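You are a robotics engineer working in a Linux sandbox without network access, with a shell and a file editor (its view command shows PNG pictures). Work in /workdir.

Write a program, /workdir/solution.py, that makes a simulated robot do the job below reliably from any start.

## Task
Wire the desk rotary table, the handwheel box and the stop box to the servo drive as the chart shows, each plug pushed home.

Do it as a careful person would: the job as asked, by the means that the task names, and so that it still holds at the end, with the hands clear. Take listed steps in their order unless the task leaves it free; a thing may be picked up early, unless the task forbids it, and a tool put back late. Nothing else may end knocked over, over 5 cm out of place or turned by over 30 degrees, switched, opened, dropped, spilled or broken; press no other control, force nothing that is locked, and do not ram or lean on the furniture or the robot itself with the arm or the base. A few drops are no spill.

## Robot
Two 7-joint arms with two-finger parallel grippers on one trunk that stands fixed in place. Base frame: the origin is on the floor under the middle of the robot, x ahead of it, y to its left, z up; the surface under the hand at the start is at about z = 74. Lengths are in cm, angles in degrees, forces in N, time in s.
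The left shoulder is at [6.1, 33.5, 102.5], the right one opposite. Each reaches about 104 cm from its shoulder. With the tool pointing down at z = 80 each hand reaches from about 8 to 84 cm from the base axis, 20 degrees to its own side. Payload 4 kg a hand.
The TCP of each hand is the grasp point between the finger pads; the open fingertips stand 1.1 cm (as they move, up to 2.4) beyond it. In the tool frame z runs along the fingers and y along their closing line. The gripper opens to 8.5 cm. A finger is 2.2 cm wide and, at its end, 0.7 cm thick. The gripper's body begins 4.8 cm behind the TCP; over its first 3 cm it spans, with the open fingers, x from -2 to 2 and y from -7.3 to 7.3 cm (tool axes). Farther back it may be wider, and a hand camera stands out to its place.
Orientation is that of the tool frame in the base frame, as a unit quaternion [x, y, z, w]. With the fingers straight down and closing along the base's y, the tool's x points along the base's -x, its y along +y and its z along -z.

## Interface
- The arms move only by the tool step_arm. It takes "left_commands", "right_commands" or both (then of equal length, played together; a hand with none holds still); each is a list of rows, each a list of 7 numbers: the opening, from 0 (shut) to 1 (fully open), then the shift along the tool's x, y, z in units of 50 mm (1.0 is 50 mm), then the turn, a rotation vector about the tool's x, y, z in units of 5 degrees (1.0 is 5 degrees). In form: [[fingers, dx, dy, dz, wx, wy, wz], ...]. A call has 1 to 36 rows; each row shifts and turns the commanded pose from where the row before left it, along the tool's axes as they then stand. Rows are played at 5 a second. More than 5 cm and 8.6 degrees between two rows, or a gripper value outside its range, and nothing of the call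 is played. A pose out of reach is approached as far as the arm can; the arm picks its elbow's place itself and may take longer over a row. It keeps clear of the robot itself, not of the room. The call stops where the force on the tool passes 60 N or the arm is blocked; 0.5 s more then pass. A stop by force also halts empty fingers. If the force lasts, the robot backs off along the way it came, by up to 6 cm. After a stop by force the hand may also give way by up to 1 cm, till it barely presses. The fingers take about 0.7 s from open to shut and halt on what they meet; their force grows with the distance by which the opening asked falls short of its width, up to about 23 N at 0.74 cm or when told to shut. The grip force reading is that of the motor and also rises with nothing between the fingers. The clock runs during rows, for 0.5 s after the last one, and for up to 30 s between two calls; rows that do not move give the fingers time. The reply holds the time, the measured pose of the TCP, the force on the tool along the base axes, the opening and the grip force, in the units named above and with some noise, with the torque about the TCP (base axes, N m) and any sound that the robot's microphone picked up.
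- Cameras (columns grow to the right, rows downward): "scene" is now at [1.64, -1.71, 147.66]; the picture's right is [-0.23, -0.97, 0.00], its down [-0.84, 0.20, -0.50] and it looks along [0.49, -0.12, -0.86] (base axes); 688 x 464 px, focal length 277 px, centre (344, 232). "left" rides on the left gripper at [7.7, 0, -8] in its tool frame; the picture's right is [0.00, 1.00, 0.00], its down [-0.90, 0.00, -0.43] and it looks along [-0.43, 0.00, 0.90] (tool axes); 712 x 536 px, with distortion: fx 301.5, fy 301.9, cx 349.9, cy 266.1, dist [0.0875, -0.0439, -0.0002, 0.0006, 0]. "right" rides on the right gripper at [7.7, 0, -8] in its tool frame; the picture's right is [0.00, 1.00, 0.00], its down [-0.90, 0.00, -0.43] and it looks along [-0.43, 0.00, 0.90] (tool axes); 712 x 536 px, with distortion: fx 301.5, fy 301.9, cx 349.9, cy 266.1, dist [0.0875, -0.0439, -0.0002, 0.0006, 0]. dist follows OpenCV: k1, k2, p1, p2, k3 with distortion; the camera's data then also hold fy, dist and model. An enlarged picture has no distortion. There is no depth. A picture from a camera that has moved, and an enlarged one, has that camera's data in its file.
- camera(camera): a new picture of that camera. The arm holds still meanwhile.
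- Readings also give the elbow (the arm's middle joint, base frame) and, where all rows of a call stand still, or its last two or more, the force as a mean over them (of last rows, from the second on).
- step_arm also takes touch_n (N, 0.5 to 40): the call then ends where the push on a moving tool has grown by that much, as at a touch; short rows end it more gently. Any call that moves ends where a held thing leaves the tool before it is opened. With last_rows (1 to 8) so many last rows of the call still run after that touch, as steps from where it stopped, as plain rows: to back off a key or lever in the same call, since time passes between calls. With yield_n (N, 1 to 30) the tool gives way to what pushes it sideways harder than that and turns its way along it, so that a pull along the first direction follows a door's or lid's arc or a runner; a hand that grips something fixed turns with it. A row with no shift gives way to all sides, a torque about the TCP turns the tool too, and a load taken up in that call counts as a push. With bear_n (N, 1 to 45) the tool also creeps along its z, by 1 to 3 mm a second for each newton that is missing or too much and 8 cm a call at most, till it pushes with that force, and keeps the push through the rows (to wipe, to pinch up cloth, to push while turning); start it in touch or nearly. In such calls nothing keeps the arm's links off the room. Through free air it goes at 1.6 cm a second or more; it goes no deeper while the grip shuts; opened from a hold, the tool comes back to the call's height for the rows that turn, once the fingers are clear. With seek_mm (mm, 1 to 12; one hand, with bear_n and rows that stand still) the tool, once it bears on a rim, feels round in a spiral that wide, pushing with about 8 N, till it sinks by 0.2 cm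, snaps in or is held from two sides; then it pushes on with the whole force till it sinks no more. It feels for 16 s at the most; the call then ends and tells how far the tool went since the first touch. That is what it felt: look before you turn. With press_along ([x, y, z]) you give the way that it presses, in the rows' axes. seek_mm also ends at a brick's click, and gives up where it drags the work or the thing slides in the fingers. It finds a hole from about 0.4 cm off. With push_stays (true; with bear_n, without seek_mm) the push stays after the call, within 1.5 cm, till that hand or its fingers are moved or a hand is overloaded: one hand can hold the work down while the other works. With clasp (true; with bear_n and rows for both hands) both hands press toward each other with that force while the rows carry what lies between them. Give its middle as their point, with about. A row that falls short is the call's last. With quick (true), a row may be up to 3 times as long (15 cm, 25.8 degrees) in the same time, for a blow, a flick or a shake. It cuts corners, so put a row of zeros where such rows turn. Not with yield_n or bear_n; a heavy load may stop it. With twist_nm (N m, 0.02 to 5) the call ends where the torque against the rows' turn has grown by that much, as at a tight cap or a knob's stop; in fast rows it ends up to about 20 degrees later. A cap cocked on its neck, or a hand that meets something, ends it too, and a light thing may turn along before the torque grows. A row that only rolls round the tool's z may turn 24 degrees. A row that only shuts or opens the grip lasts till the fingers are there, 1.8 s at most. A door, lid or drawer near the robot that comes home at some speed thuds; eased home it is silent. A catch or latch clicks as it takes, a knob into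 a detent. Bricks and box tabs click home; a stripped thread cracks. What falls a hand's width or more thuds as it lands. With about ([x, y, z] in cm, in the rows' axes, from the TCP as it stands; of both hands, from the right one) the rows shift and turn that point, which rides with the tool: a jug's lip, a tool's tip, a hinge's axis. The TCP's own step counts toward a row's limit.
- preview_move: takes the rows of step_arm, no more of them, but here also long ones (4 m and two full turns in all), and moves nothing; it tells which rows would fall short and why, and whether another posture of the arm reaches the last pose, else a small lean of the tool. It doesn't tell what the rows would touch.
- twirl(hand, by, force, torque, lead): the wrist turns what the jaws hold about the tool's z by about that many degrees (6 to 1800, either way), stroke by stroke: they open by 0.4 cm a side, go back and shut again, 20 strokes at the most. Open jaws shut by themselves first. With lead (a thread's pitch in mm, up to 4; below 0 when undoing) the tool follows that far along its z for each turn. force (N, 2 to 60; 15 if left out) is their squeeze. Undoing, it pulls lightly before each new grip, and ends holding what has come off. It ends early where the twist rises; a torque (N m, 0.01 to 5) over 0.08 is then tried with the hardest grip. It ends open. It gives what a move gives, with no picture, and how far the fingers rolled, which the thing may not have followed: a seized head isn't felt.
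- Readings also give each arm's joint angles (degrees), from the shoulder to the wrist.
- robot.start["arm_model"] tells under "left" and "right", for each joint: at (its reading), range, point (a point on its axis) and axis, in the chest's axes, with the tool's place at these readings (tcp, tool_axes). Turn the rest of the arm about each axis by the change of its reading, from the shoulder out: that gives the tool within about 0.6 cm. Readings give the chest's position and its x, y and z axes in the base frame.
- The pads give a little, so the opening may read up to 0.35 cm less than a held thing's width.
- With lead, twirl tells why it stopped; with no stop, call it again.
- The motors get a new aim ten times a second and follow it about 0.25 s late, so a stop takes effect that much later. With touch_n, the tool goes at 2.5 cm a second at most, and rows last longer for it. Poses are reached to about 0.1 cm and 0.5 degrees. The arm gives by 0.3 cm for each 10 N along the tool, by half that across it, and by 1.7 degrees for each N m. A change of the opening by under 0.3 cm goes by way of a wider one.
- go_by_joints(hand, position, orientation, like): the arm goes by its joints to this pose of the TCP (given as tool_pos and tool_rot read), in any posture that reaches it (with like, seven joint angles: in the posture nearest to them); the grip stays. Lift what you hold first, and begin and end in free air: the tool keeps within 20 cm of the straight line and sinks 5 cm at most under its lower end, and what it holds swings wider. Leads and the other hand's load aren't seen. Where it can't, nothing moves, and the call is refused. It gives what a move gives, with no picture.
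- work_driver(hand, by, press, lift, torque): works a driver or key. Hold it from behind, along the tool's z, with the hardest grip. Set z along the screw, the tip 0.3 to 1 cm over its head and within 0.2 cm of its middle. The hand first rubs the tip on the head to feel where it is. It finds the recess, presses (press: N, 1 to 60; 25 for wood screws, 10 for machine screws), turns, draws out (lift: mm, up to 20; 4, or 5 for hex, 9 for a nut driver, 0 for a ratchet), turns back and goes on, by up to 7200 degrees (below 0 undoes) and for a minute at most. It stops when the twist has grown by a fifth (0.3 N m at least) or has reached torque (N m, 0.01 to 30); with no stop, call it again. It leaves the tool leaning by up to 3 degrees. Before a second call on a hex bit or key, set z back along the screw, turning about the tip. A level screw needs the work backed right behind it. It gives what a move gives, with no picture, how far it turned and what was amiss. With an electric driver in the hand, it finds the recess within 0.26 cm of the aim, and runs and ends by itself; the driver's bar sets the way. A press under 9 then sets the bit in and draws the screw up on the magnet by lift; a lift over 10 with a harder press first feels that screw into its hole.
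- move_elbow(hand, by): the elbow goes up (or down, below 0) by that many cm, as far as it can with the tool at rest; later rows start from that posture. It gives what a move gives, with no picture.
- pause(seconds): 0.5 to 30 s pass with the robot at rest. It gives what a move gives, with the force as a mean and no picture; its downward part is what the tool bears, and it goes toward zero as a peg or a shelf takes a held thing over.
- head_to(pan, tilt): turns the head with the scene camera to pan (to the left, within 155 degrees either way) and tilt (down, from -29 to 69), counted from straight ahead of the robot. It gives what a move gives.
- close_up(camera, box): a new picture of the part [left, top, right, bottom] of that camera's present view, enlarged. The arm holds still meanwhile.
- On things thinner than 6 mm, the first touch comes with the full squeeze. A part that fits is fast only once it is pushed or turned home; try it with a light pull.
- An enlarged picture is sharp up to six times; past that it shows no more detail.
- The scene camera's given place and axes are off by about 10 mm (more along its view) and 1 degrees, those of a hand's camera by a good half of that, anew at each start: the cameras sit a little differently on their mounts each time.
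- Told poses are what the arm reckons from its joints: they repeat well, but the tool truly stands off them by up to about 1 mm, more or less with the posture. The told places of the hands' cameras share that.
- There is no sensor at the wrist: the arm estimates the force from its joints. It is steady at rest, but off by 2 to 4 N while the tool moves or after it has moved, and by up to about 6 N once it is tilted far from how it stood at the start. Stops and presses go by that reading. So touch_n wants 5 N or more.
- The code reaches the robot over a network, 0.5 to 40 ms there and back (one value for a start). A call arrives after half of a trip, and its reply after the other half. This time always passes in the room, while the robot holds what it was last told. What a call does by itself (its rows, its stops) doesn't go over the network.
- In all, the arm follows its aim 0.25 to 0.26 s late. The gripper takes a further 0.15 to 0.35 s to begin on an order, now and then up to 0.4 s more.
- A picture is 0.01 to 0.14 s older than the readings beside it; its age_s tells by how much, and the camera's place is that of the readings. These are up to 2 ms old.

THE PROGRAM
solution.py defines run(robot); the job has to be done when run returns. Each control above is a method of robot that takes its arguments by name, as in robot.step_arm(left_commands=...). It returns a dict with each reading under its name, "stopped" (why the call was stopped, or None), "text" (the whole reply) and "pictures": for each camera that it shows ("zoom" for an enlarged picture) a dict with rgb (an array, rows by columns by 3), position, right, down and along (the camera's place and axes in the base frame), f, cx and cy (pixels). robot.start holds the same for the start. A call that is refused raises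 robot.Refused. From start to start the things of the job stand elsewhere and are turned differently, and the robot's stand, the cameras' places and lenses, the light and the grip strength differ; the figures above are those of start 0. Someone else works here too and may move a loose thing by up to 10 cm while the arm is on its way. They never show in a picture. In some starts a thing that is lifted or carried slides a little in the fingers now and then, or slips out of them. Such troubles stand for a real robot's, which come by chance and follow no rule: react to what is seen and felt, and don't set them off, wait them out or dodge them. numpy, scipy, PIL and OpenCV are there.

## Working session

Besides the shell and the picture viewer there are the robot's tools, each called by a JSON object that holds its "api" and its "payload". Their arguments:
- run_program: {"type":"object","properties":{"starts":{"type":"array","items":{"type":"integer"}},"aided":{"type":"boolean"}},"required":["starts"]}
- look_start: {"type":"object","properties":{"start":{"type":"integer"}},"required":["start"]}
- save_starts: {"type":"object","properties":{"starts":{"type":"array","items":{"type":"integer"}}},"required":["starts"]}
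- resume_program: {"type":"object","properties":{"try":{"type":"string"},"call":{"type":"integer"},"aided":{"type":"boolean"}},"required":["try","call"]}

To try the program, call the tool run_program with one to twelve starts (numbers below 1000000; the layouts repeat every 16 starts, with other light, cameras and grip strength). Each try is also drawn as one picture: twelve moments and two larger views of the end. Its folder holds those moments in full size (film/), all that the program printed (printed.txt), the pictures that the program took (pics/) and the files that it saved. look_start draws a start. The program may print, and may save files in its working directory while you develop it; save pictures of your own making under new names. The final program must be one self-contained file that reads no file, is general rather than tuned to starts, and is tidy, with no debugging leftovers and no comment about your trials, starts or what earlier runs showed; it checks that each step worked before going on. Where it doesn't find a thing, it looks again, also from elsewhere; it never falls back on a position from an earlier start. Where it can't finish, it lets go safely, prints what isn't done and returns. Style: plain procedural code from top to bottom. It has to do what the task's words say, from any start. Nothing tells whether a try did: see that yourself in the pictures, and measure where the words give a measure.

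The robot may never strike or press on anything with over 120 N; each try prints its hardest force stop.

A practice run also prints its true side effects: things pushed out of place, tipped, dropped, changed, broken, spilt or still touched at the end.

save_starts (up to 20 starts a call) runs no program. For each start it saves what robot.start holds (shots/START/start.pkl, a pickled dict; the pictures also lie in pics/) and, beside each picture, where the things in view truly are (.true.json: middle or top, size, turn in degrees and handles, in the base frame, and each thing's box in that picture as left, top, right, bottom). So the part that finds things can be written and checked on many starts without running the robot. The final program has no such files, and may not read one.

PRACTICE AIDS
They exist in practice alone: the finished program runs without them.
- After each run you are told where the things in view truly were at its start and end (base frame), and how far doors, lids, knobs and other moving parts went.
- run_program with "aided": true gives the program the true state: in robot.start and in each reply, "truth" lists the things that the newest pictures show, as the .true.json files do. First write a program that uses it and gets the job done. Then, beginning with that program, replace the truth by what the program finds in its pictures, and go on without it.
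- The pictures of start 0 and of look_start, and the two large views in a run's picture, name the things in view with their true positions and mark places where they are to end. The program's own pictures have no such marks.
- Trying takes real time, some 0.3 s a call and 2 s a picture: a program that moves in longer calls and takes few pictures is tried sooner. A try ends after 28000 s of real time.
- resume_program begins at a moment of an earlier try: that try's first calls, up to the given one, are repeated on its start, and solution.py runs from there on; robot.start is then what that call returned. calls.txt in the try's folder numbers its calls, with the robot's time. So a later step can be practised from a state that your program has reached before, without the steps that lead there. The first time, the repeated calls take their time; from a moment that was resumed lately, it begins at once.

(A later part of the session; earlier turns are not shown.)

{"api": "run_program", "payload": {"starts": [776011,80000,144001,216002,280003,344004,408005,472006,536007,600008,664009,728010]}}

```text
start 776011: the program ran to its end; ended at 519 s after 341 calls; force stops 0; side effects: none; picture: runs/037_start776011/film.png
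truly, at the start (base frame, cm): orange lead middle [43.3, -15.7, 74.3]; orange plug middle [43.1, 6.4, 74.8], turned 89.0 degrees; orange plug middle [44.5, -37.7, 74.7], turned 1.0 degrees; green lead middle [38.6, 10.4, 74.5]; green plug middle [33.6, 31.6, 74.7], turned 16.0 degrees; green plug middle [47.5, -9.6, 74.8], turned 114.0 degrees; blue lead middle [44.5, -2.3, 74.4]; blue plug middle [44.8, 19.7, 74.7], turned 1.0 degrees; blue plug middle [46.1, -24.3, 74.7], turned 7.0 degrees; yellow lead middle [28.1, -7.9, 74.3]; yellow plug middle [30.9, 14.1, 74.7], turned -8.0 degrees; yellow plug middle [25.4, -30.0, 74.7], turned -8.0 degrees; wiring chart middle [69.2, -6.3, 91.4], turned -92.0 degrees
truly, at the end (base frame, cm): orange lead middle [37.1, 8.5, 76.5]; orange plug middle [47.7, 20.1, 78.2], turned 173.0 degrees; orange plug middle [47.7, -3.0, 78.2], turned -92.0 degrees; green lead middle [36.1, 8.3, 76.0]; green plug middle [47.7, 13.9, 78.2], turned 24.0 degrees; green plug middle [47.7, 3.0, 78.2], turned -44.0 degrees; blue lead middle [36.0, -20.1, 76.1]; blue plug middle [47.7, -15.0, 78.2], turned 108.0 degrees; blue plug middle [47.7, -25.5, 78.2], turned 124.0 degrees; yellow lead middle [37.8, -22.2, 76.8]; yellow plug middle [47.7, -9.0, 78.2], turned -116.0 degrees; yellow plug middle [47.7, -35.7, 78.2], turned 81.0 degrees; magnet rotor middle [31.5, 55.0, 76.1], turned -90.0 degrees; new disc middle [39.5, -71.0, 76.2], turned -90.0 degrees; disc carrier middle [39.5, -71.0, 75.1], turned -90.0 degrees; cracked disc middle [29.5, -79.0, 74.8], turned -90.0 degrees
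All plugs are home.

start 80000: the program ran to its end; ended at 464 s after 288 calls; force stops 0; side effects: none; picture: runs/037_start80000/film.png
truly, at the start (base frame, cm): orange lead middle [43.0, -11.6, 74.3]; orange plug middle [46.2, 10.4, 74.7], turned -9.0 degrees; orange plug middle [41.6, -33.7, 74.7], turned 1.0 degrees; green lead middle [40.3, -1.5, 74.3]; green plug middle [45.2, 20.2, 74.7], turned -13.0 degrees; green plug middle [35.7, -23.2, 74.7], turned -13.0 degrees; blue lead middle [39.1, -18.7, 74.3]; blue plug middle [39.8, 3.5, 74.7], turned 77.0 degrees; blue plug middle [38.9, -40.9, 74.7], turned 2.0 degrees; yellow lead middle [27.9, -21.8, 74.3]; yellow plug middle [29.9, 0.4, 74.7], turned -5.0 degrees; yellow plug middle [26.1, -43.9, 74.7], turned -5.0 degrees; wiring chart middle [70.5, -7.4, 91.4], turned -80.0 degrees
truly, at the end (base frame, cm): orange lead middle [37.1, 3.5, 76.5]; orange plug middle [47.7, 15.1, 78.1], turned -171.0 degrees; orange plug middle [47.7, -8.0, 78.2], turned 99.0 degrees; green lead middle [36.1, 3.2, 76.0]; green plug middle [47.7, 8.9, 78.2], turned -108.0 degrees; green plug middle [47.7, -2.0, 78.2], turned 45.0 degrees; blue lead middle [36.0, -25.1, 75.9]; blue plug middle [47.7, -20.0, 78.1], turned -167.0 degrees; blue plug middle [47.7, -30.5, 78.1], turned -17.0 degrees; yellow lead middle [37.8, -27.3, 76.6]; yellow plug middle [47.7, -14.0, 78.1], turned -175.0 degrees; yellow plug middle [47.7, -40.7, 78.2], turned 1.0 degrees; magnet rotor middle [31.5, 50.0, 76.1], turned -90.0 degrees; motor stator middle [42.5, 71.0, 77.6], turned -90.0 degrees; new disc middle [39.5, -76.0, 76.2], turned -90.0 degrees; disc carrier middle [39.5, -76.0, 75.1], turned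 -90.0 degrees
All plugs are home.

start 144001: the program ran to its end; ended at 408 s after 265 calls; force stops 0; side effects: none; picture: runs/037_start144001/film.png
truly, at the start (base frame, cm): orange lead middle [60.0, 14.1, 74.3]; orange plug middle [61.8, 36.2, 74.7], turned -5.0 degrees; orange plug middle [58.6, -8.1, 74.7], turned -5.0 degrees; green lead middle [53.0, 14.3, 74.3]; green plug middle [53.5, 36.5, 74.7], turned -2.0 degrees; green plug middle [53.7, -7.9, 74.7], turned 4.0 degrees; blue lead middle [49.3, -11.0, 74.3]; blue plug middle [46.3, 11.0, 74.7], turned 8.0 degrees; blue plug middle [52.6, -32.9, 74.7], turned 8.0 degrees; yellow lead middle [50.2, 1.7, 74.3]; yellow plug middle [48.4, 23.8, 74.7], turned 3.0 degrees; yellow plug middle [52.5, -20.5, 74.7], turned 5.0 degrees
truly, at the end (base frame, cm): orange lead middle [52.1, 18.5, 76.6]; orange plug middle [62.7, 30.1, 78.2], turned -118.0 degrees; orange plug middle [62.7, 7.0, 78.2], turned -79.0 degrees; green lead middle [51.0, 18.3, 76.1]; green plug middle [62.7, 23.9, 78.2], turned -71.0 degrees; green plug middle [62.7, 13.0, 78.2], turned 88.0 degrees; blue lead middle [51.0, -10.1, 76.1]; blue plug middle [62.7, -5.0, 78.2], turned 148.0 degrees; blue plug middle [62.7, -15.5, 78.2], turned 73.0 degrees; yellow lead middle [53.0, -12.4, 76.1]; yellow plug middle [62.7, 1.0, 78.2], turned 109.0 degrees; yellow plug middle [62.7, -25.7, 78.2], turned -144.0 degrees; magnet rotor middle [46.5, 65.0, 76.1], turned -90.0 degrees; cracked disc middle [44.5, -69.0, 74.8], turned -90.0 degrees; new disc middle [54.5, -61.0, 76.2], turned -90.0 degrees; disc carrier middle [54.5, -61.0, 75.1], turned -90.0 degrees
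All plugs are home.

start 216002: the program ran to its end; ended at 395 s after 262 calls; force stops 0; side effects: none; picture: runs/037_start216002/film.png
truly, at the start (base frame, cm): orange lead middle [48.3, -10.9, 74.4]; orange plug middle [46.8, 11.2, 74.8], turned 96.0 degrees; orange plug middle [49.0, -33.1, 74.7], turned 2.0 degrees; green lead middle [47.2, 0.4, 74.3]; green plug middle [49.2, 22.5, 74.7], turned -5.0 degrees; green plug middle [45.4, -21.7, 74.7], turned -6.0 degrees; blue lead middle [37.4, -12.4, 74.3]; blue plug middle [38.2, 9.7, 74.7], turned -2.0 degrees; blue plug middle [37.0, -34.6, 74.7], turned -2.0 degrees; yellow lead middle [30.0, -16.2, 74.3]; yellow plug middle [29.1, 6.0, 74.7], turned 2.0 degrees; yellow plug middle [31.2, -38.4, 74.7], turned 2.0 degrees; wiring chart middle [73.6, 1.5, 91.4], turned -85.0 degrees
truly, at the end (base frame, cm): orange lead middle [42.1, 8.5, 76.5]; orange plug middle [52.7, 20.1, 78.2], turned -140.0 degrees; orange plug middle [52.7, -3.0, 78.2], turned 30.0 degrees; green lead middle [41.1, 8.4, 75.9]; green plug middle [52.7, 13.9, 78.2], turned -96.0 degrees; green plug middle [52.7, 3.0, 78.2], turned 12.0 degrees; blue lead middle [41.0, -20.1, 76.0]; blue plug middle [52.7, -15.0, 78.2], turned 133.0 degrees; blue plug middle [52.7, -25.5, 78.2], turned -21.0 degrees; yellow lead middle [42.8, -22.3, 76.7]; yellow plug middle [52.7, -9.0, 78.2], turned 141.0 degrees; yellow plug middle [52.7, -35.7, 78.2], turned -21.0 degrees; magnet rotor middle [36.5, 55.0, 76.1], turned -90.0 degrees; new disc middle [44.5, -71.0, 76.2], turned -90.0 degrees; disc carrier middle [44.5, -71.0, 75.1], turned -90.0 degrees; cracked disc middle [34.5, -79.0, 74.8], turned -90.0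 degrees
All plugs are home.

start 280003: the program ran to its end; ended at 432 s after 286 calls; force stops 0; side effects: none; picture: runs/037_start280003/film.png
truly, at the start (base frame, cm): orange lead middle [44.7, -1.4, 74.6]; orange plug middle [47.5, 20.6, 74.7], turned 4.0 degrees; orange plug middle [41.5, -23.4, 74.7], turned -6.0 degrees; green lead middle [47.4, 6.4, 74.3]; green plug middle [50.5, 28.3, 74.7], turned -6.0 degrees; green plug middle [45.4, -15.5, 74.7], turned -4.0 degrees; blue lead middle [44.2, 5.6, 74.4]; blue plug middle [38.3, 27.0, 74.7], turned 15.0 degrees; blue plug middle [50.1, -15.7, 74.7], turned 14.0 degrees; yellow lead middle [29.9, -5.8, 74.3]; yellow plug middle [30.5, 16.4, 74.7], turned -2.0 degrees; yellow plug middle [29.5, -28.0, 74.7], turned -2.0 degrees; wiring chart middle [76.1, -4.1, 91.4], turned -88.0 degrees
truly, at the end (base frame, cm): orange lead middle [42.1, 18.5, 76.5]; orange plug middle [52.7, 30.1, 78.2], turned -127.0 degrees; orange plug middle [52.7, 7.0, 78.2], turned 25.0 degrees; green lead middle [41.0, 18.2, 75.9]; green plug middle [52.7, 23.9, 78.1], turned -171.0 degrees; green plug middle [52.7, 13.0, 78.2], turned 85.0 degrees; blue lead middle [41.0, -10.1, 76.0]; blue plug middle [52.7, -5.0, 78.1], turned -177.0 degrees; blue plug middle [52.7, -15.5, 78.2], turned 103.0 degrees; yellow lead middle [42.8, -12.3, 76.7]; yellow plug middle [52.7, 1.0, 78.2], turned 117.0 degrees; yellow plug middle [52.7, -25.7, 78.2], turned 50.0 degrees; magnet rotor middle [36.5, 65.0, 76.1], turned -90.0 degrees; cracked disc middle [34.5, -69.0, 74.8], turned -90.0 degrees; new disc middle [44.5, -61.0, 76.2], turned -90.0 degrees; disc carrier middle [44.5, -61.0, 75.1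], turned -90.0 degrees
All plugs are home.

start 344004: the program ran to its end; ended at 431 s after 285 calls; force stops 0; side effects: none; picture: runs/037_start344004/film.png
truly, at the start (base frame, cm): orange lead middle [52.8, -8.7, 74.3]; orange plug middle [54.1, 13.2, 74.7], turned 10.0 degrees; orange plug middle [49.1, -30.5, 74.7], turned -10.0 degrees; green lead middle [51.3, 8.3, 74.3]; green plug middle [54.3, 30.3, 74.7], turned -6.0 degrees; green plug middle [46.2, -13.2, 74.7], turned -21.0 degrees; blue lead middle [42.6, -3.4, 74.3]; blue plug middle [41.4, 18.8, 74.7], turned 3.0 degrees; blue plug middle [44.1, -25.5, 74.7], turned 3.0 degrees; yellow lead middle [33.4, -6.5, 74.3]; yellow plug middle [33.3, 15.7, 74.7], turned 0.0 degrees; yellow plug middle [33.7, -28.7, 74.7], turned 0.0 degrees
truly, at the end (base frame, cm): orange lead middle [47.1, 8.5, 76.5]; orange plug middle [57.7, 20.1, 78.2], turned -41.0 degrees; orange plug middle [57.7, -3.0, 78.1], turned 15.0 degrees; green lead middle [46.0, 8.4, 75.9]; green plug middle [57.7, 13.9, 78.1], turned -163.0 degrees; green plug middle [57.7, 3.0, 78.2], turned 14.0 degrees; blue lead middle [46.0, -20.1, 76.0]; blue plug middle [57.7, -15.0, 78.2], turned 98.0 degrees; blue plug middle [57.7, -25.5, 78.2], turned -39.0 degrees; yellow lead middle [47.8, -22.3, 76.7]; yellow plug middle [57.7, -9.0, 78.2], turned 105.0 degrees; yellow plug middle [57.7, -35.7, 78.2], turned -61.0 degrees; magnet rotor middle [41.5, 55.0, 76.1], turned -90.0 degrees; cracked disc middle [39.5, -79.0, 74.8], turned -90.0 degrees; new disc middle [49.5, -71.0, 76.2], turned -90.0 degrees; disc carrier middle [49.5, -71.0, 75.1], turned -90.0 degrees
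All plugs are home.

start 408005: the program ran to its end; ended at 452 s after 290 calls; force stops 0; side effects: none; picture: runs/037_start408005/film.png
truly, at the start (base frame, cm): orange lead middle [60.9, 5.1, 74.3]; orange plug middle [60.6, 27.3, 74.7], turned 1.0 degrees; orange plug middle [61.4, -17.1, 74.7], turned 1.0 degrees; green lead middle [52.9, 6.9, 74.3]; green plug middle [49.9, 28.7, 74.7], turned 10.0 degrees; green plug middle [57.0, -14.9, 74.7], turned 11.0 degrees; blue lead middle [46.7, -16.2, 74.3]; blue plug middle [46.5, 6.0, 74.7], turned 1.0 degrees; blue plug middle [47.2, -38.4, 74.7], turned 1.0 degrees; yellow lead middle [50.4, -2.7, 74.3]; yellow plug middle [48.0, 19.2, 74.7], turned 0.0 degrees; yellow plug middle [55.4, -24.2, 74.7], turned 11.0 degrees
truly, at the end (base frame, cm): orange lead middle [52.1, 8.5, 76.6]; orange plug middle [62.7, 20.1, 78.2], turned -80.0 degrees; orange plug middle [62.7, -3.0, 78.2], turned -124.0 degrees; green lead middle [51.0, 8.2, 76.1]; green plug middle [62.7, 13.9, 78.2], turned 83.0 degrees; green plug middle [62.7, 3.0, 78.2], turned 85.0 degrees; blue lead middle [51.0, -20.2, 76.1]; blue plug middle [62.7, -15.0, 78.2], turned 91.0 degrees; blue plug middle [62.7, -25.5, 78.2], turned -8.0 degrees; yellow lead middle [52.8, -22.3, 76.8]; yellow plug middle [62.7, -9.0, 78.2], turned 91.0 degrees; yellow plug middle [62.7, -35.7, 78.2], turned 81.0 degrees; magnet rotor middle [46.5, 55.0, 76.1], turned -90.0 degrees; cracked disc middle [44.5, -79.0, 74.8], turned -90.0 degrees; new disc middle [54.5, -71.0, 76.2], turned -90.0 degrees; disc carrier middle [54.5, -71.0, 75.1], turned -90.0 degrees
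All plugs are home.

start 472006: the program ran to its end; ended at 412 s after 265 calls; force stops 0; side effects: none; picture: runs/037_start472006/film.png
truly, at the start (base frame, cm): orange lead middle [43.4, -15.7, 74.3]; orange plug middle [44.5, 6.5, 74.7], turned -3.0 degrees; orange plug middle [42.5, -37.9, 74.7], turned -3.0 degrees; green lead middle [36.3, -5.5, 74.3]; green plug middle [32.9, 16.4, 74.7], turned 9.0 degrees; green plug middle [39.9, -27.2, 74.7], turned 7.0 degrees; blue lead middle [33.7, -13.3, 74.4]; blue plug middle [35.7, 8.5, 74.7], turned 7.0 degrees; blue plug middle [35.1, -34.9, 74.7], turned 17.0 degrees; yellow lead middle [26.9, -24.4, 74.3]; yellow plug middle [29.7, -2.4, 74.7], turned -8.0 degrees; yellow plug middle [24.3, -46.4, 74.7], turned -8.0 degrees; wiring chart middle [74.2, -7.7, 91.4], turned -93.0 degrees; new disc middle [39.5, -76.0, 76.2], turned -90.0 degrees; disc carrier middle [39.5, -76.0, 75.1], turned -90.0 degrees
truly, at the end (base frame, cm): orange lead middle [37.1, 3.5, 76.5]; orange plug middle [47.7, 15.1, 78.2], turned 101.0 degrees; orange plug middle [47.7, -8.0, 78.2], turned 7.0 degrees; green lead middle [36.0, 3.3, 76.0]; green plug middle [47.7, 8.9, 78.2], turned -171.0 degrees; green plug middle [47.7, -2.0, 78.2], turned 26.0 degrees; blue lead middle [36.1, -25.1, 76.0]; blue plug middle [47.7, -20.0, 78.2], turned 117.0 degrees; blue plug middle [47.7, -30.5, 78.2], turned -56.0 degrees; yellow lead middle [37.8, -27.2, 76.7]; yellow plug middle [47.7, -14.0, 78.2], turned 137.0 degrees; yellow plug middle [47.7, -40.7, 78.2], turned 44.0 degrees; magnet rotor middle [31.5, 50.0, 76.1], turned -90.0 degrees; motor stator middle [42.5, 71.0, 77.6], turned -90.0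 degrees; new disc middle [39.5, -76.0, 76.2], turned -90.0 degrees; disc carrier middle [39.5, -76.0, 75.1], turned -90.0 degrees
All plugs are home.

start 536007: the program ran to its end; ended at 408 s after 266 calls; force stops 0; side effects: none; picture: runs/037_start536007/film.png
truly, at the start (base frame, cm): orange lead middle [44.6, 20.8, 74.3]; orange plug middle [46.7, 42.8, 74.7], turned -5.0 degrees; orange plug middle [42.8, -1.3, 74.7], turned -5.0 degrees; green lead middle [38.6, 21.4, 74.3]; green plug middle [41.7, 43.4, 74.7], turned -8.0 degrees; green plug middle [35.8, -0.6, 74.7], turned -8.0 degrees; blue lead middle [44.9, 4.2, 74.3]; blue plug middle [43.1, 26.2, 74.8], turned 94.0 degrees; blue plug middle [45.4, -18.0, 74.7], turned 1.0 degrees; yellow lead middle [30.4, -2.0, 74.3]; yellow plug middle [25.1, 19.6, 74.7], turned 14.0 degrees; yellow plug middle [36.0, -23.5, 74.7], turned 14.0 degrees; wiring chart middle [73.3, 9.4, 91.4], turned -95.0 degrees; motor cover middle [49.0, 66.5, 75.0], turned -70.0 degrees
truly, at the end (base frame, cm): orange lead middle [37.1, 23.5, 76.6]; orange plug middle [47.7, 35.1, 78.2], turned -147.0 degrees; orange plug middle [47.7, 12.0, 78.2], turned -81.0 degrees; green lead middle [36.0, 23.4, 76.1]; green plug middle [47.7, 28.9, 78.3], turned -54.0 degrees; green plug middle [47.7, 18.0, 78.2], turned -6.0 degrees; blue lead middle [36.0, -5.1, 76.0]; blue plug middle [47.7, 0.0, 78.2], turned 179.0 degrees; blue plug middle [47.7, -10.5, 78.2], turned -3.0 degrees; yellow lead middle [37.8, -7.3, 76.8]; yellow plug middle [47.7, 6.0, 78.2], turned -124.0 degrees; yellow plug middle [47.7, -20.7, 78.2], turned 105.0 degrees; cracked disc middle [29.5, -64.0, 74.8], turned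 -90.0 degrees; new disc middle [39.5, -56.0, 76.2], turned -90.0 degrees; magnet rotor middle [31.5, 70.0, 76.1], turned -90.0 degrees; disc carrier middle [39.5, -56.0, 75.1], turned -90.0 degrees
All plugs are home.

start 600008: the program ran to its end; ended at 450 s after 285 calls; force stops 0; side effects: none; picture: runs/037_start600008/film.png
truly, at the start (base frame, cm): orange lead middle [51.8, -4.3, 74.3]; orange plug middle [51.8, 17.9, 74.7], turned 0.0 degrees; orange plug middle [52.1, -26.5, 74.7], turned 0.0 degrees; green lead middle [40.6, 3.4, 74.6]; green plug middle [46.4, 24.4, 74.7], turned -12.0 degrees; green plug middle [40.0, -18.1, 74.7], turned 16.0 degrees; blue lead middle [44.0, -7.1, 74.3]; blue plug middle [42.1, 14.6, 74.7], turned 104.0 degrees; blue plug middle [42.0, -29.2, 74.7], turned -9.0 degrees; yellow lead middle [37.4, -11.8, 74.3]; yellow plug middle [40.2, 10.3, 74.7], turned -44.0 degrees; yellow plug middle [34.8, -33.8, 74.7], turned -8.0 degrees; wiring chart middle [78.0, -1.1, 91.4], turned -94.0 degrees
truly, at the end (base frame, cm): orange lead middle [47.1, 8.5, 76.6]; orange plug middle [57.7, 20.1, 78.2], turned -76.0 degrees; orange plug middle [57.7, -3.0, 78.2], turned -26.0 degrees; green lead middle [46.0, 8.4, 76.0]; green plug middle [57.7, 13.9, 78.2], turned -158.0 degrees; green plug middle [57.7, 3.0, 78.2], turned 70.0 degrees; blue lead middle [46.0, -20.1, 76.0]; blue plug middle [57.7, -15.0, 78.2], turned 96.0 degrees; blue plug middle [57.7, -25.5, 78.2], turned -67.0 degrees; yellow lead middle [47.8, -22.2, 76.8]; yellow plug middle [57.7, -9.0, 78.2], turned -88.0 degrees; yellow plug middle [57.7, -35.7, 78.2], turned 11.0 degrees; magnet rotor middle [41.5, 55.0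, 76.1], turned -90.0 degrees; cracked disc middle [39.5, -79.0, 74.8], turned -90.0 degrees; new disc middle [49.5, -71.0, 76.2], turned -90.0 degrees; disc carrier middle [49.5, -71.0, 75.1], turned -90.0 degrees
All plugs are home.

start 664009: the program ran to its end; ended at 410 s after 263 calls; force stops 0; side effects: none; picture: runs/037_start664009/film.png
truly, at the start (base frame, cm): orange lead middle [49.0, 4.6, 74.3]; orange plug middle [48.0, 26.7, 74.7], turned -1.0 degrees; orange plug middle [50.1, -17.5, 74.7], turned -1.0 degrees; green lead middle [45.6, -4.1, 74.5]; green plug middle [50.6, 17.5, 74.7], turned -9.0 degrees; green plug middle [40.5, -25.7, 74.7], turned 165.0 degrees; blue lead middle [34.6, 3.0, 74.3]; blue plug middle [32.9, 25.1, 74.7], turned 4.0 degrees; blue plug middle [36.6, -19.1, 74.7], turned 5.0 degrees; yellow lead middle [40.2, -16.0, 74.3]; yellow plug middle [36.4, 5.8, 74.7], turned 4.0 degrees; yellow plug middle [45.6, -37.5, 74.7], turned 13.0 degrees; wiring chart middle [76.9, 8.9, 91.4], turned -92.0 degrees
truly, at the end (base frame, cm): orange lead middle [42.2, 13.5, 76.3]; orange plug middle [52.7, 25.1, 78.2], turned -89.0 degrees; orange plug middle [52.7, 2.0, 78.2], turned -89.0 degrees; green lead middle [41.2, 13.2, 75.8]; green plug middle [52.7, 18.9, 78.2], turned -90.0 degrees; green plug middle [52.7, 8.0, 78.2], turned -88.0 degrees; blue lead middle [41.0, -15.1, 76.2]; blue plug middle [52.7, -10.0, 78.2], turned 168.0 degrees; blue plug middle [52.7, -20.5, 78.2], turned -83.0 degrees; yellow lead middle [43.0, -17.3, 76.1]; yellow plug middle [52.7, -4.0, 78.3], turned -40.0 degrees; yellow plug middle [52.7, -30.7, 78.2], turned 56.0 degrees; magnet rotor middle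 [36.5, 60.0, 76.1], turned -90.0 degrees; new disc middle [44.5, -66.0, 76.2], turned -90.0 degrees; cracked disc middle [34.5, -74.0, 74.8], turned -90.0 degrees; disc carrier middle [44.5, -66.0, 75.1], turned -90.0 degrees
All plugs are home.

start 728010: the program ran to its end; ended at 448 s after 292 calls; force stops 0; side effects: none; picture: runs/037_start728010/film.png
truly, at the start (base frame, cm): orange lead middle [45.7, 3.7, 74.3]; orange plug middle [46.6, 25.8, 74.8], turned 85.0 degrees; orange plug middle [44.8, -18.5, 74.7], turned -3.0 degrees; green lead middle [47.8, 22.6, 74.3]; green plug middle [54.5, 43.8, 74.7], turned -19.0 degrees; green plug middle [41.2, 1.3, 74.7], turned -19.0 degrees; blue lead middle [35.7, 13.9, 74.3]; blue plug middle [33.5, 35.9, 74.7], turned 6.0 degrees; blue plug middle [38.2, -8.2, 74.7], turned 6.0 degrees; yellow lead middle [31.4, -3.6, 74.3]; yellow plug middle [32.3, 18.5, 74.7], turned -3.0 degrees; yellow plug middle [30.7, -25.8, 74.7], turned -3.0 degrees; wiring chart middle [75.2, 19.2, 91.4], turned -83.0 degrees
truly, at the end (base frame, cm): orange lead middle [42.1, 23.5, 76.5]; orange plug middle [52.7, 35.1, 78.2], turned -91.0 degrees; orange plug middle [52.7, 12.0, 78.1], turned -4.0 degrees; green lead middle [41.1, 23.4, 76.0]; green plug middle [52.7, 28.9, 78.2], turned -90.0 degrees; green plug middle [52.7, 18.0, 78.2], turned 4.0 degrees; blue lead middle [41.0, -5.1, 76.0]; blue plug middle [52.7, 0.0, 78.1], turned 179.0 degrees; blue plug middle [52.7, -10.5, 78.2], turned -98.0 degrees; yellow lead middle [42.8, -7.3, 76.7]; yellow plug middle [52.7, 6.0, 78.2], turned 127.0 degrees; yellow plug middle [52.7, -20.7, 78.2], turned 120.0 degrees; cracked disc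 middle [34.5, -64.0, 74.8], turned -90.0 degrees; magnet rotor middle [36.5, 70.0, 76.1], turned -90.0 degrees; new disc middle [44.5, -56.0, 76.2], turned -90.0 degrees; disc carrier middle [44.5, -56.0, 75.1], turned -90.0 degrees
All plugs are home.
```

{"api": "save_starts", "payload": {"starts": [880011,880012,880013,880014,880015,881611,881612,881613,881614,881615,883211,883212,883213,883214,883215,884811,884812,884813,884814,884815]}}

```text
shots/880011: start.pkl, pics/000_scene.true.json, pics/000_right.true.json, pics/000_left.true.json
shots/880012: start.pkl, pics/000_scene.true.json, pics/000_right.true.json, pics/000_left.true.json
shots/880013: start.pkl, pics/000_scene.true.json, pics/000_right.true.json, pics/000_left.true.json
shots/880014: start.pkl, pics/000_scene.true.json, pics/000_right.true.json, pics/000_left.true.json
shots/880015: start.pkl, pics/000_scene.true.json, pics/000_right.true.json, pics/000_left.true.json
shots/881611: start.pkl, pics/000_scene.true.json, pics/000_right.true.json, pics/000_left.true.json
shots/881612: start.pkl, pics/000_scene.true.json, pics/000_right.true.json, pics/000_left.true.json
shots/881613: start.pkl, pics/000_scene.true.json, pics/000_right.true.json, pics/000_left.true.json
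shots/881614: start.pkl, pics/000_scene.true.json, pics/000_right.true.json, pics/000_left.true.json
shots/881615: start.pkl, pics/000_scene.true.json, pics/000_right.true.json, pics/000_left.true.json
shots/883211: start.pkl, pics/000_scene.true.json, pics/000_right.true.json, pics/000_left.true.json
shots/883212: start.pkl, pics/000_scene.true.json, pics/000_right.true.json, pics/000_left.true.json
shots/883213: start.pkl, pics/000_scene.true.json, pics/000_right.true.json, pics/000_left.true.json
shots/883214: start.pkl, pics/000_scene.true.json, pics/000_right.true.json, pics/000_left.true.json
shots/883215: start.pkl, pics/000_scene.true.json, pics/000_right.true.json, pics/000_left.true.json
shots/884811: start.pkl, pics/000_scene.true.json, pics/000_right.true.json, pics/000_left.true.json
shots/884812: start.pkl, pics/000_scene.true.json, pics/000_right.true.json, pics/000_left.true.json
shots/884813: start.pkl, pics/000_scene.true.json, pics/000_right.true.json, pics/000_left.true.json
shots/884814: start.pkl, pics/000_scene.true.json, pics/000_right.true.json, pics/000_left.true.json
shots/884815: start.pkl, pics/000_scene.true.json, pics/000_right.true.json, pics/000_left.true.json
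```

{"api": "save_starts", "payload": {"starts": [240011,240012,240013,240014,240015,241611,241612,241613,241614,241615,243211,243212,243213,243214,243215,244811,244812,244813,244814,244815]}}

```text
shots/240011: start.pkl, pics/000_scene.true.json, pics/000_right.true.json, pics/000_left.true.json
shots/240012: start.pkl, pics/000_scene.true.json, pics/000_right.true.json, pics/000_left.true.json
shots/240013: start.pkl, pics/000_scene.true.json, pics/000_right.true.json, pics/000_left.true.json
shots/240014: start.pkl, pics/000_scene.true.json, pics/000_right.true.json, pics/000_left.true.json
shots/240015: start.pkl, pics/000_scene.true.json, pics/000_right.true.json, pics/000_left.true.json
shots/241611: start.pkl, pics/000_scene.true.json, pics/000_right.true.json, pics/000_left.true.json
shots/241612: start.pkl, pics/000_scene.true.json, pics/000_right.true.json, pics/000_left.true.json
shots/241613: start.pkl, pics/000_scene.true.json, pics/000_right.true.json, pics/000_left.true.json
shots/241614: start.pkl, pics/000_scene.true.json, pics/000_right.true.json, pics/000_left.true.json
shots/241615: start.pkl, pics/000_scene.true.json, pics/000_right.true.json, pics/000_left.true.json
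shots/243211: start.pkl, pics/000_scene.true.json, pics/000_right.true.json, pics/000_left.true.json
shots/243212: start.pkl, pics/000_scene.true.json, pics/000_right.true.json, pics/000_left.true.json
shots/243213: start.pkl, pics/000_scene.true.json, pics/000_right.true.json, pics/000_left.true.json
shots/243214: start.pkl, pics/000_scene.true.json, pics/000_right.true.json, pics/000_left.true.json
shots/243215: start.pkl, pics/000_scene.true.json, pics/000_right.true.json, pics/000_left.true.json
shots/244811: start.pkl, pics/000_scene.true.json, pics/000_right.true.json, pics/000_left.true.json
shots/244812: start.pkl, pics/000_scene.true.json, pics/000_right.true.json, pics/000_left.true.json
shots/244813: start.pkl, pics/000_scene.true.json, pics/000_right.true.json, pics/000_left.true.json
shots/244814: start.pkl, pics/000_scene.true.json, pics/000_right.true.json, pics/000_left.true.json
shots/244815: start.pkl, pics/000_scene.true.json, pics/000_right.true.json, pics/000_left.true.json
```

```bash
cd /workdir && cat > t_x.py <<'E'
import glob,cv2,numpy as np,re,os
seen={}; ran={int(d.split('start')[1]) for d in glob.glob('runs/*_start*') if d.split('start')[1].isdigit()}
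for d in glob.glob('shots/*/pics')+glob.glob('runs/*/pics'):
    s=int(re.findall(r'(\d+)/pics',d)[0])
    if s in seen or not os.path.exists(d+'/000_left.png'): continue
    r=[]
    for c in ('scene','left','right'):
        im=cv2.imread(f'{d}/000_{c}.png').astype(np.float32); m=np.log(im.mean((0,1)))
        g=im.mean(2); r.append([m[1],m[2]-m[1],m[0]-m[1],np.log(np.median(np.abs(g-cv2.GaussianBlur(g,(0,0),1)))+.1)])
    r=np.array(r); r[1:,1:3]-=r[0,1:3]
    seen[s]=r.ravel()
S=np.array(list(seen)); X=np.array(list(seen.values()))
for l in range(16): X[S%16==l]-=np.median(X[S%16==l],0)
Z=X/X.std(0); names=[c+'.'+k for c in 'SLR' for k in ('gain','red','blue','grain')]
print('776011',dict(zip(names,Z[S==776011][0].round(1).tolist())))
for i in np.argsort(-np.abs(Z).max(1))[:34]:
    print(S[i],S[i]%16,'ran' if S[i] in ran else 'NEW',' '.join(f'{names[k]}={Z[i,k]:.1f}' for k in np.flatnonzero(np.abs(Z[i])>1.9)))
E
python3 t_x.py
```

```text
776011 {'S.gain': 1.100000023841858, 'S.red': -0.5, 'S.blue': -0.6000000238418579, 'S.grain': 1.0, 'L.gain': 3.0, 'L.red': 0.6000000238418579, 'L.blue': -0.10000000149011612, 'L.grain': -0.8999999761581421, 'R.gain': 1.7000000476837158, 'R.red': -0.10000000149011612, 'R.blue': 0.800000011920929, 'R.grain': 1.7999999523162842}
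208000 0 ran L.gain=-5.7 R.blue=1.9
435214 14 ran L.red=1.9 R.blue=4.2
692812 12 ran S.gain=-1.9 S.red=-4.1 S.blue=2.4 L.red=2.1 L.grain=2.4 R.red=3.4
344004 4 ran S.gain=-3.8
881615 15 NEW S.red=-3.5 S.blue=2.5 L.red=3.7 L.blue=-2.6 R.red=3.8 R.blue=-2.2 R.grain=-1.9
216002 2 ran S.gain=-3.1 S.red=-2.2 R.red=2.3 R.blue=-2.2
776011 11 ran L.gain=3.0
3200 0 NEW S.red=-2.9 L.red=2.1 R.red=2.5
1600 0 NEW L.blue=2.9
392005 5 ran L.red=-2.7 L.blue=2.8
40001 1 ran S.gain=-2.8 S.blue=-2.8 L.red=-2.1 L.blue=2.8
244812 12 NEW S.red=-2.8 S.blue=1.9 R.gain=-2.0
243212 12 NEW L.blue=2.8
408005 5 ran S.blue=-2.7
984015 15 ran R.gain=-2.1 R.blue=-2.7
777008 0 ran S.red=2.3 S.blue=-2.5 L.blue=2.7
40035 3 NEW S.grain=2.6 R.red=2.3
57 9 ran L.red=-2.6
51205 5 ran S.blue=2.1 R.gain=2.6
483210 10 ran S.red=-1.9 L.blue=-2.5
333331 3 ran L.grain=-2.5 R.blue=2.4
264003 3 ran R.blue=-2.5
384013 13 ran R.red=2.0 R.blue=-2.5
40273 1 NEW R.gain=2.5
904013 13 ran L.blue=2.5
369601 1 ran S.grain=-2.0 R.gain=2.5
40307 3 NEW S.grain=2.5
40103 7 NEW S.blue=2.5
16000 0 NEW L.blue=2.4
40018 2 ran L.gain=2.4
171211 11 ran L.gain=-2.4
243215 15 NEW S.red=-2.4 L.red=2.4 R.red=2.4
240014 14 NEW R.gain=2.4 R.red=-2.1 R.grain=-2.2
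280003 3 ran L.gain=-1.9 L.grain=-2.4
```

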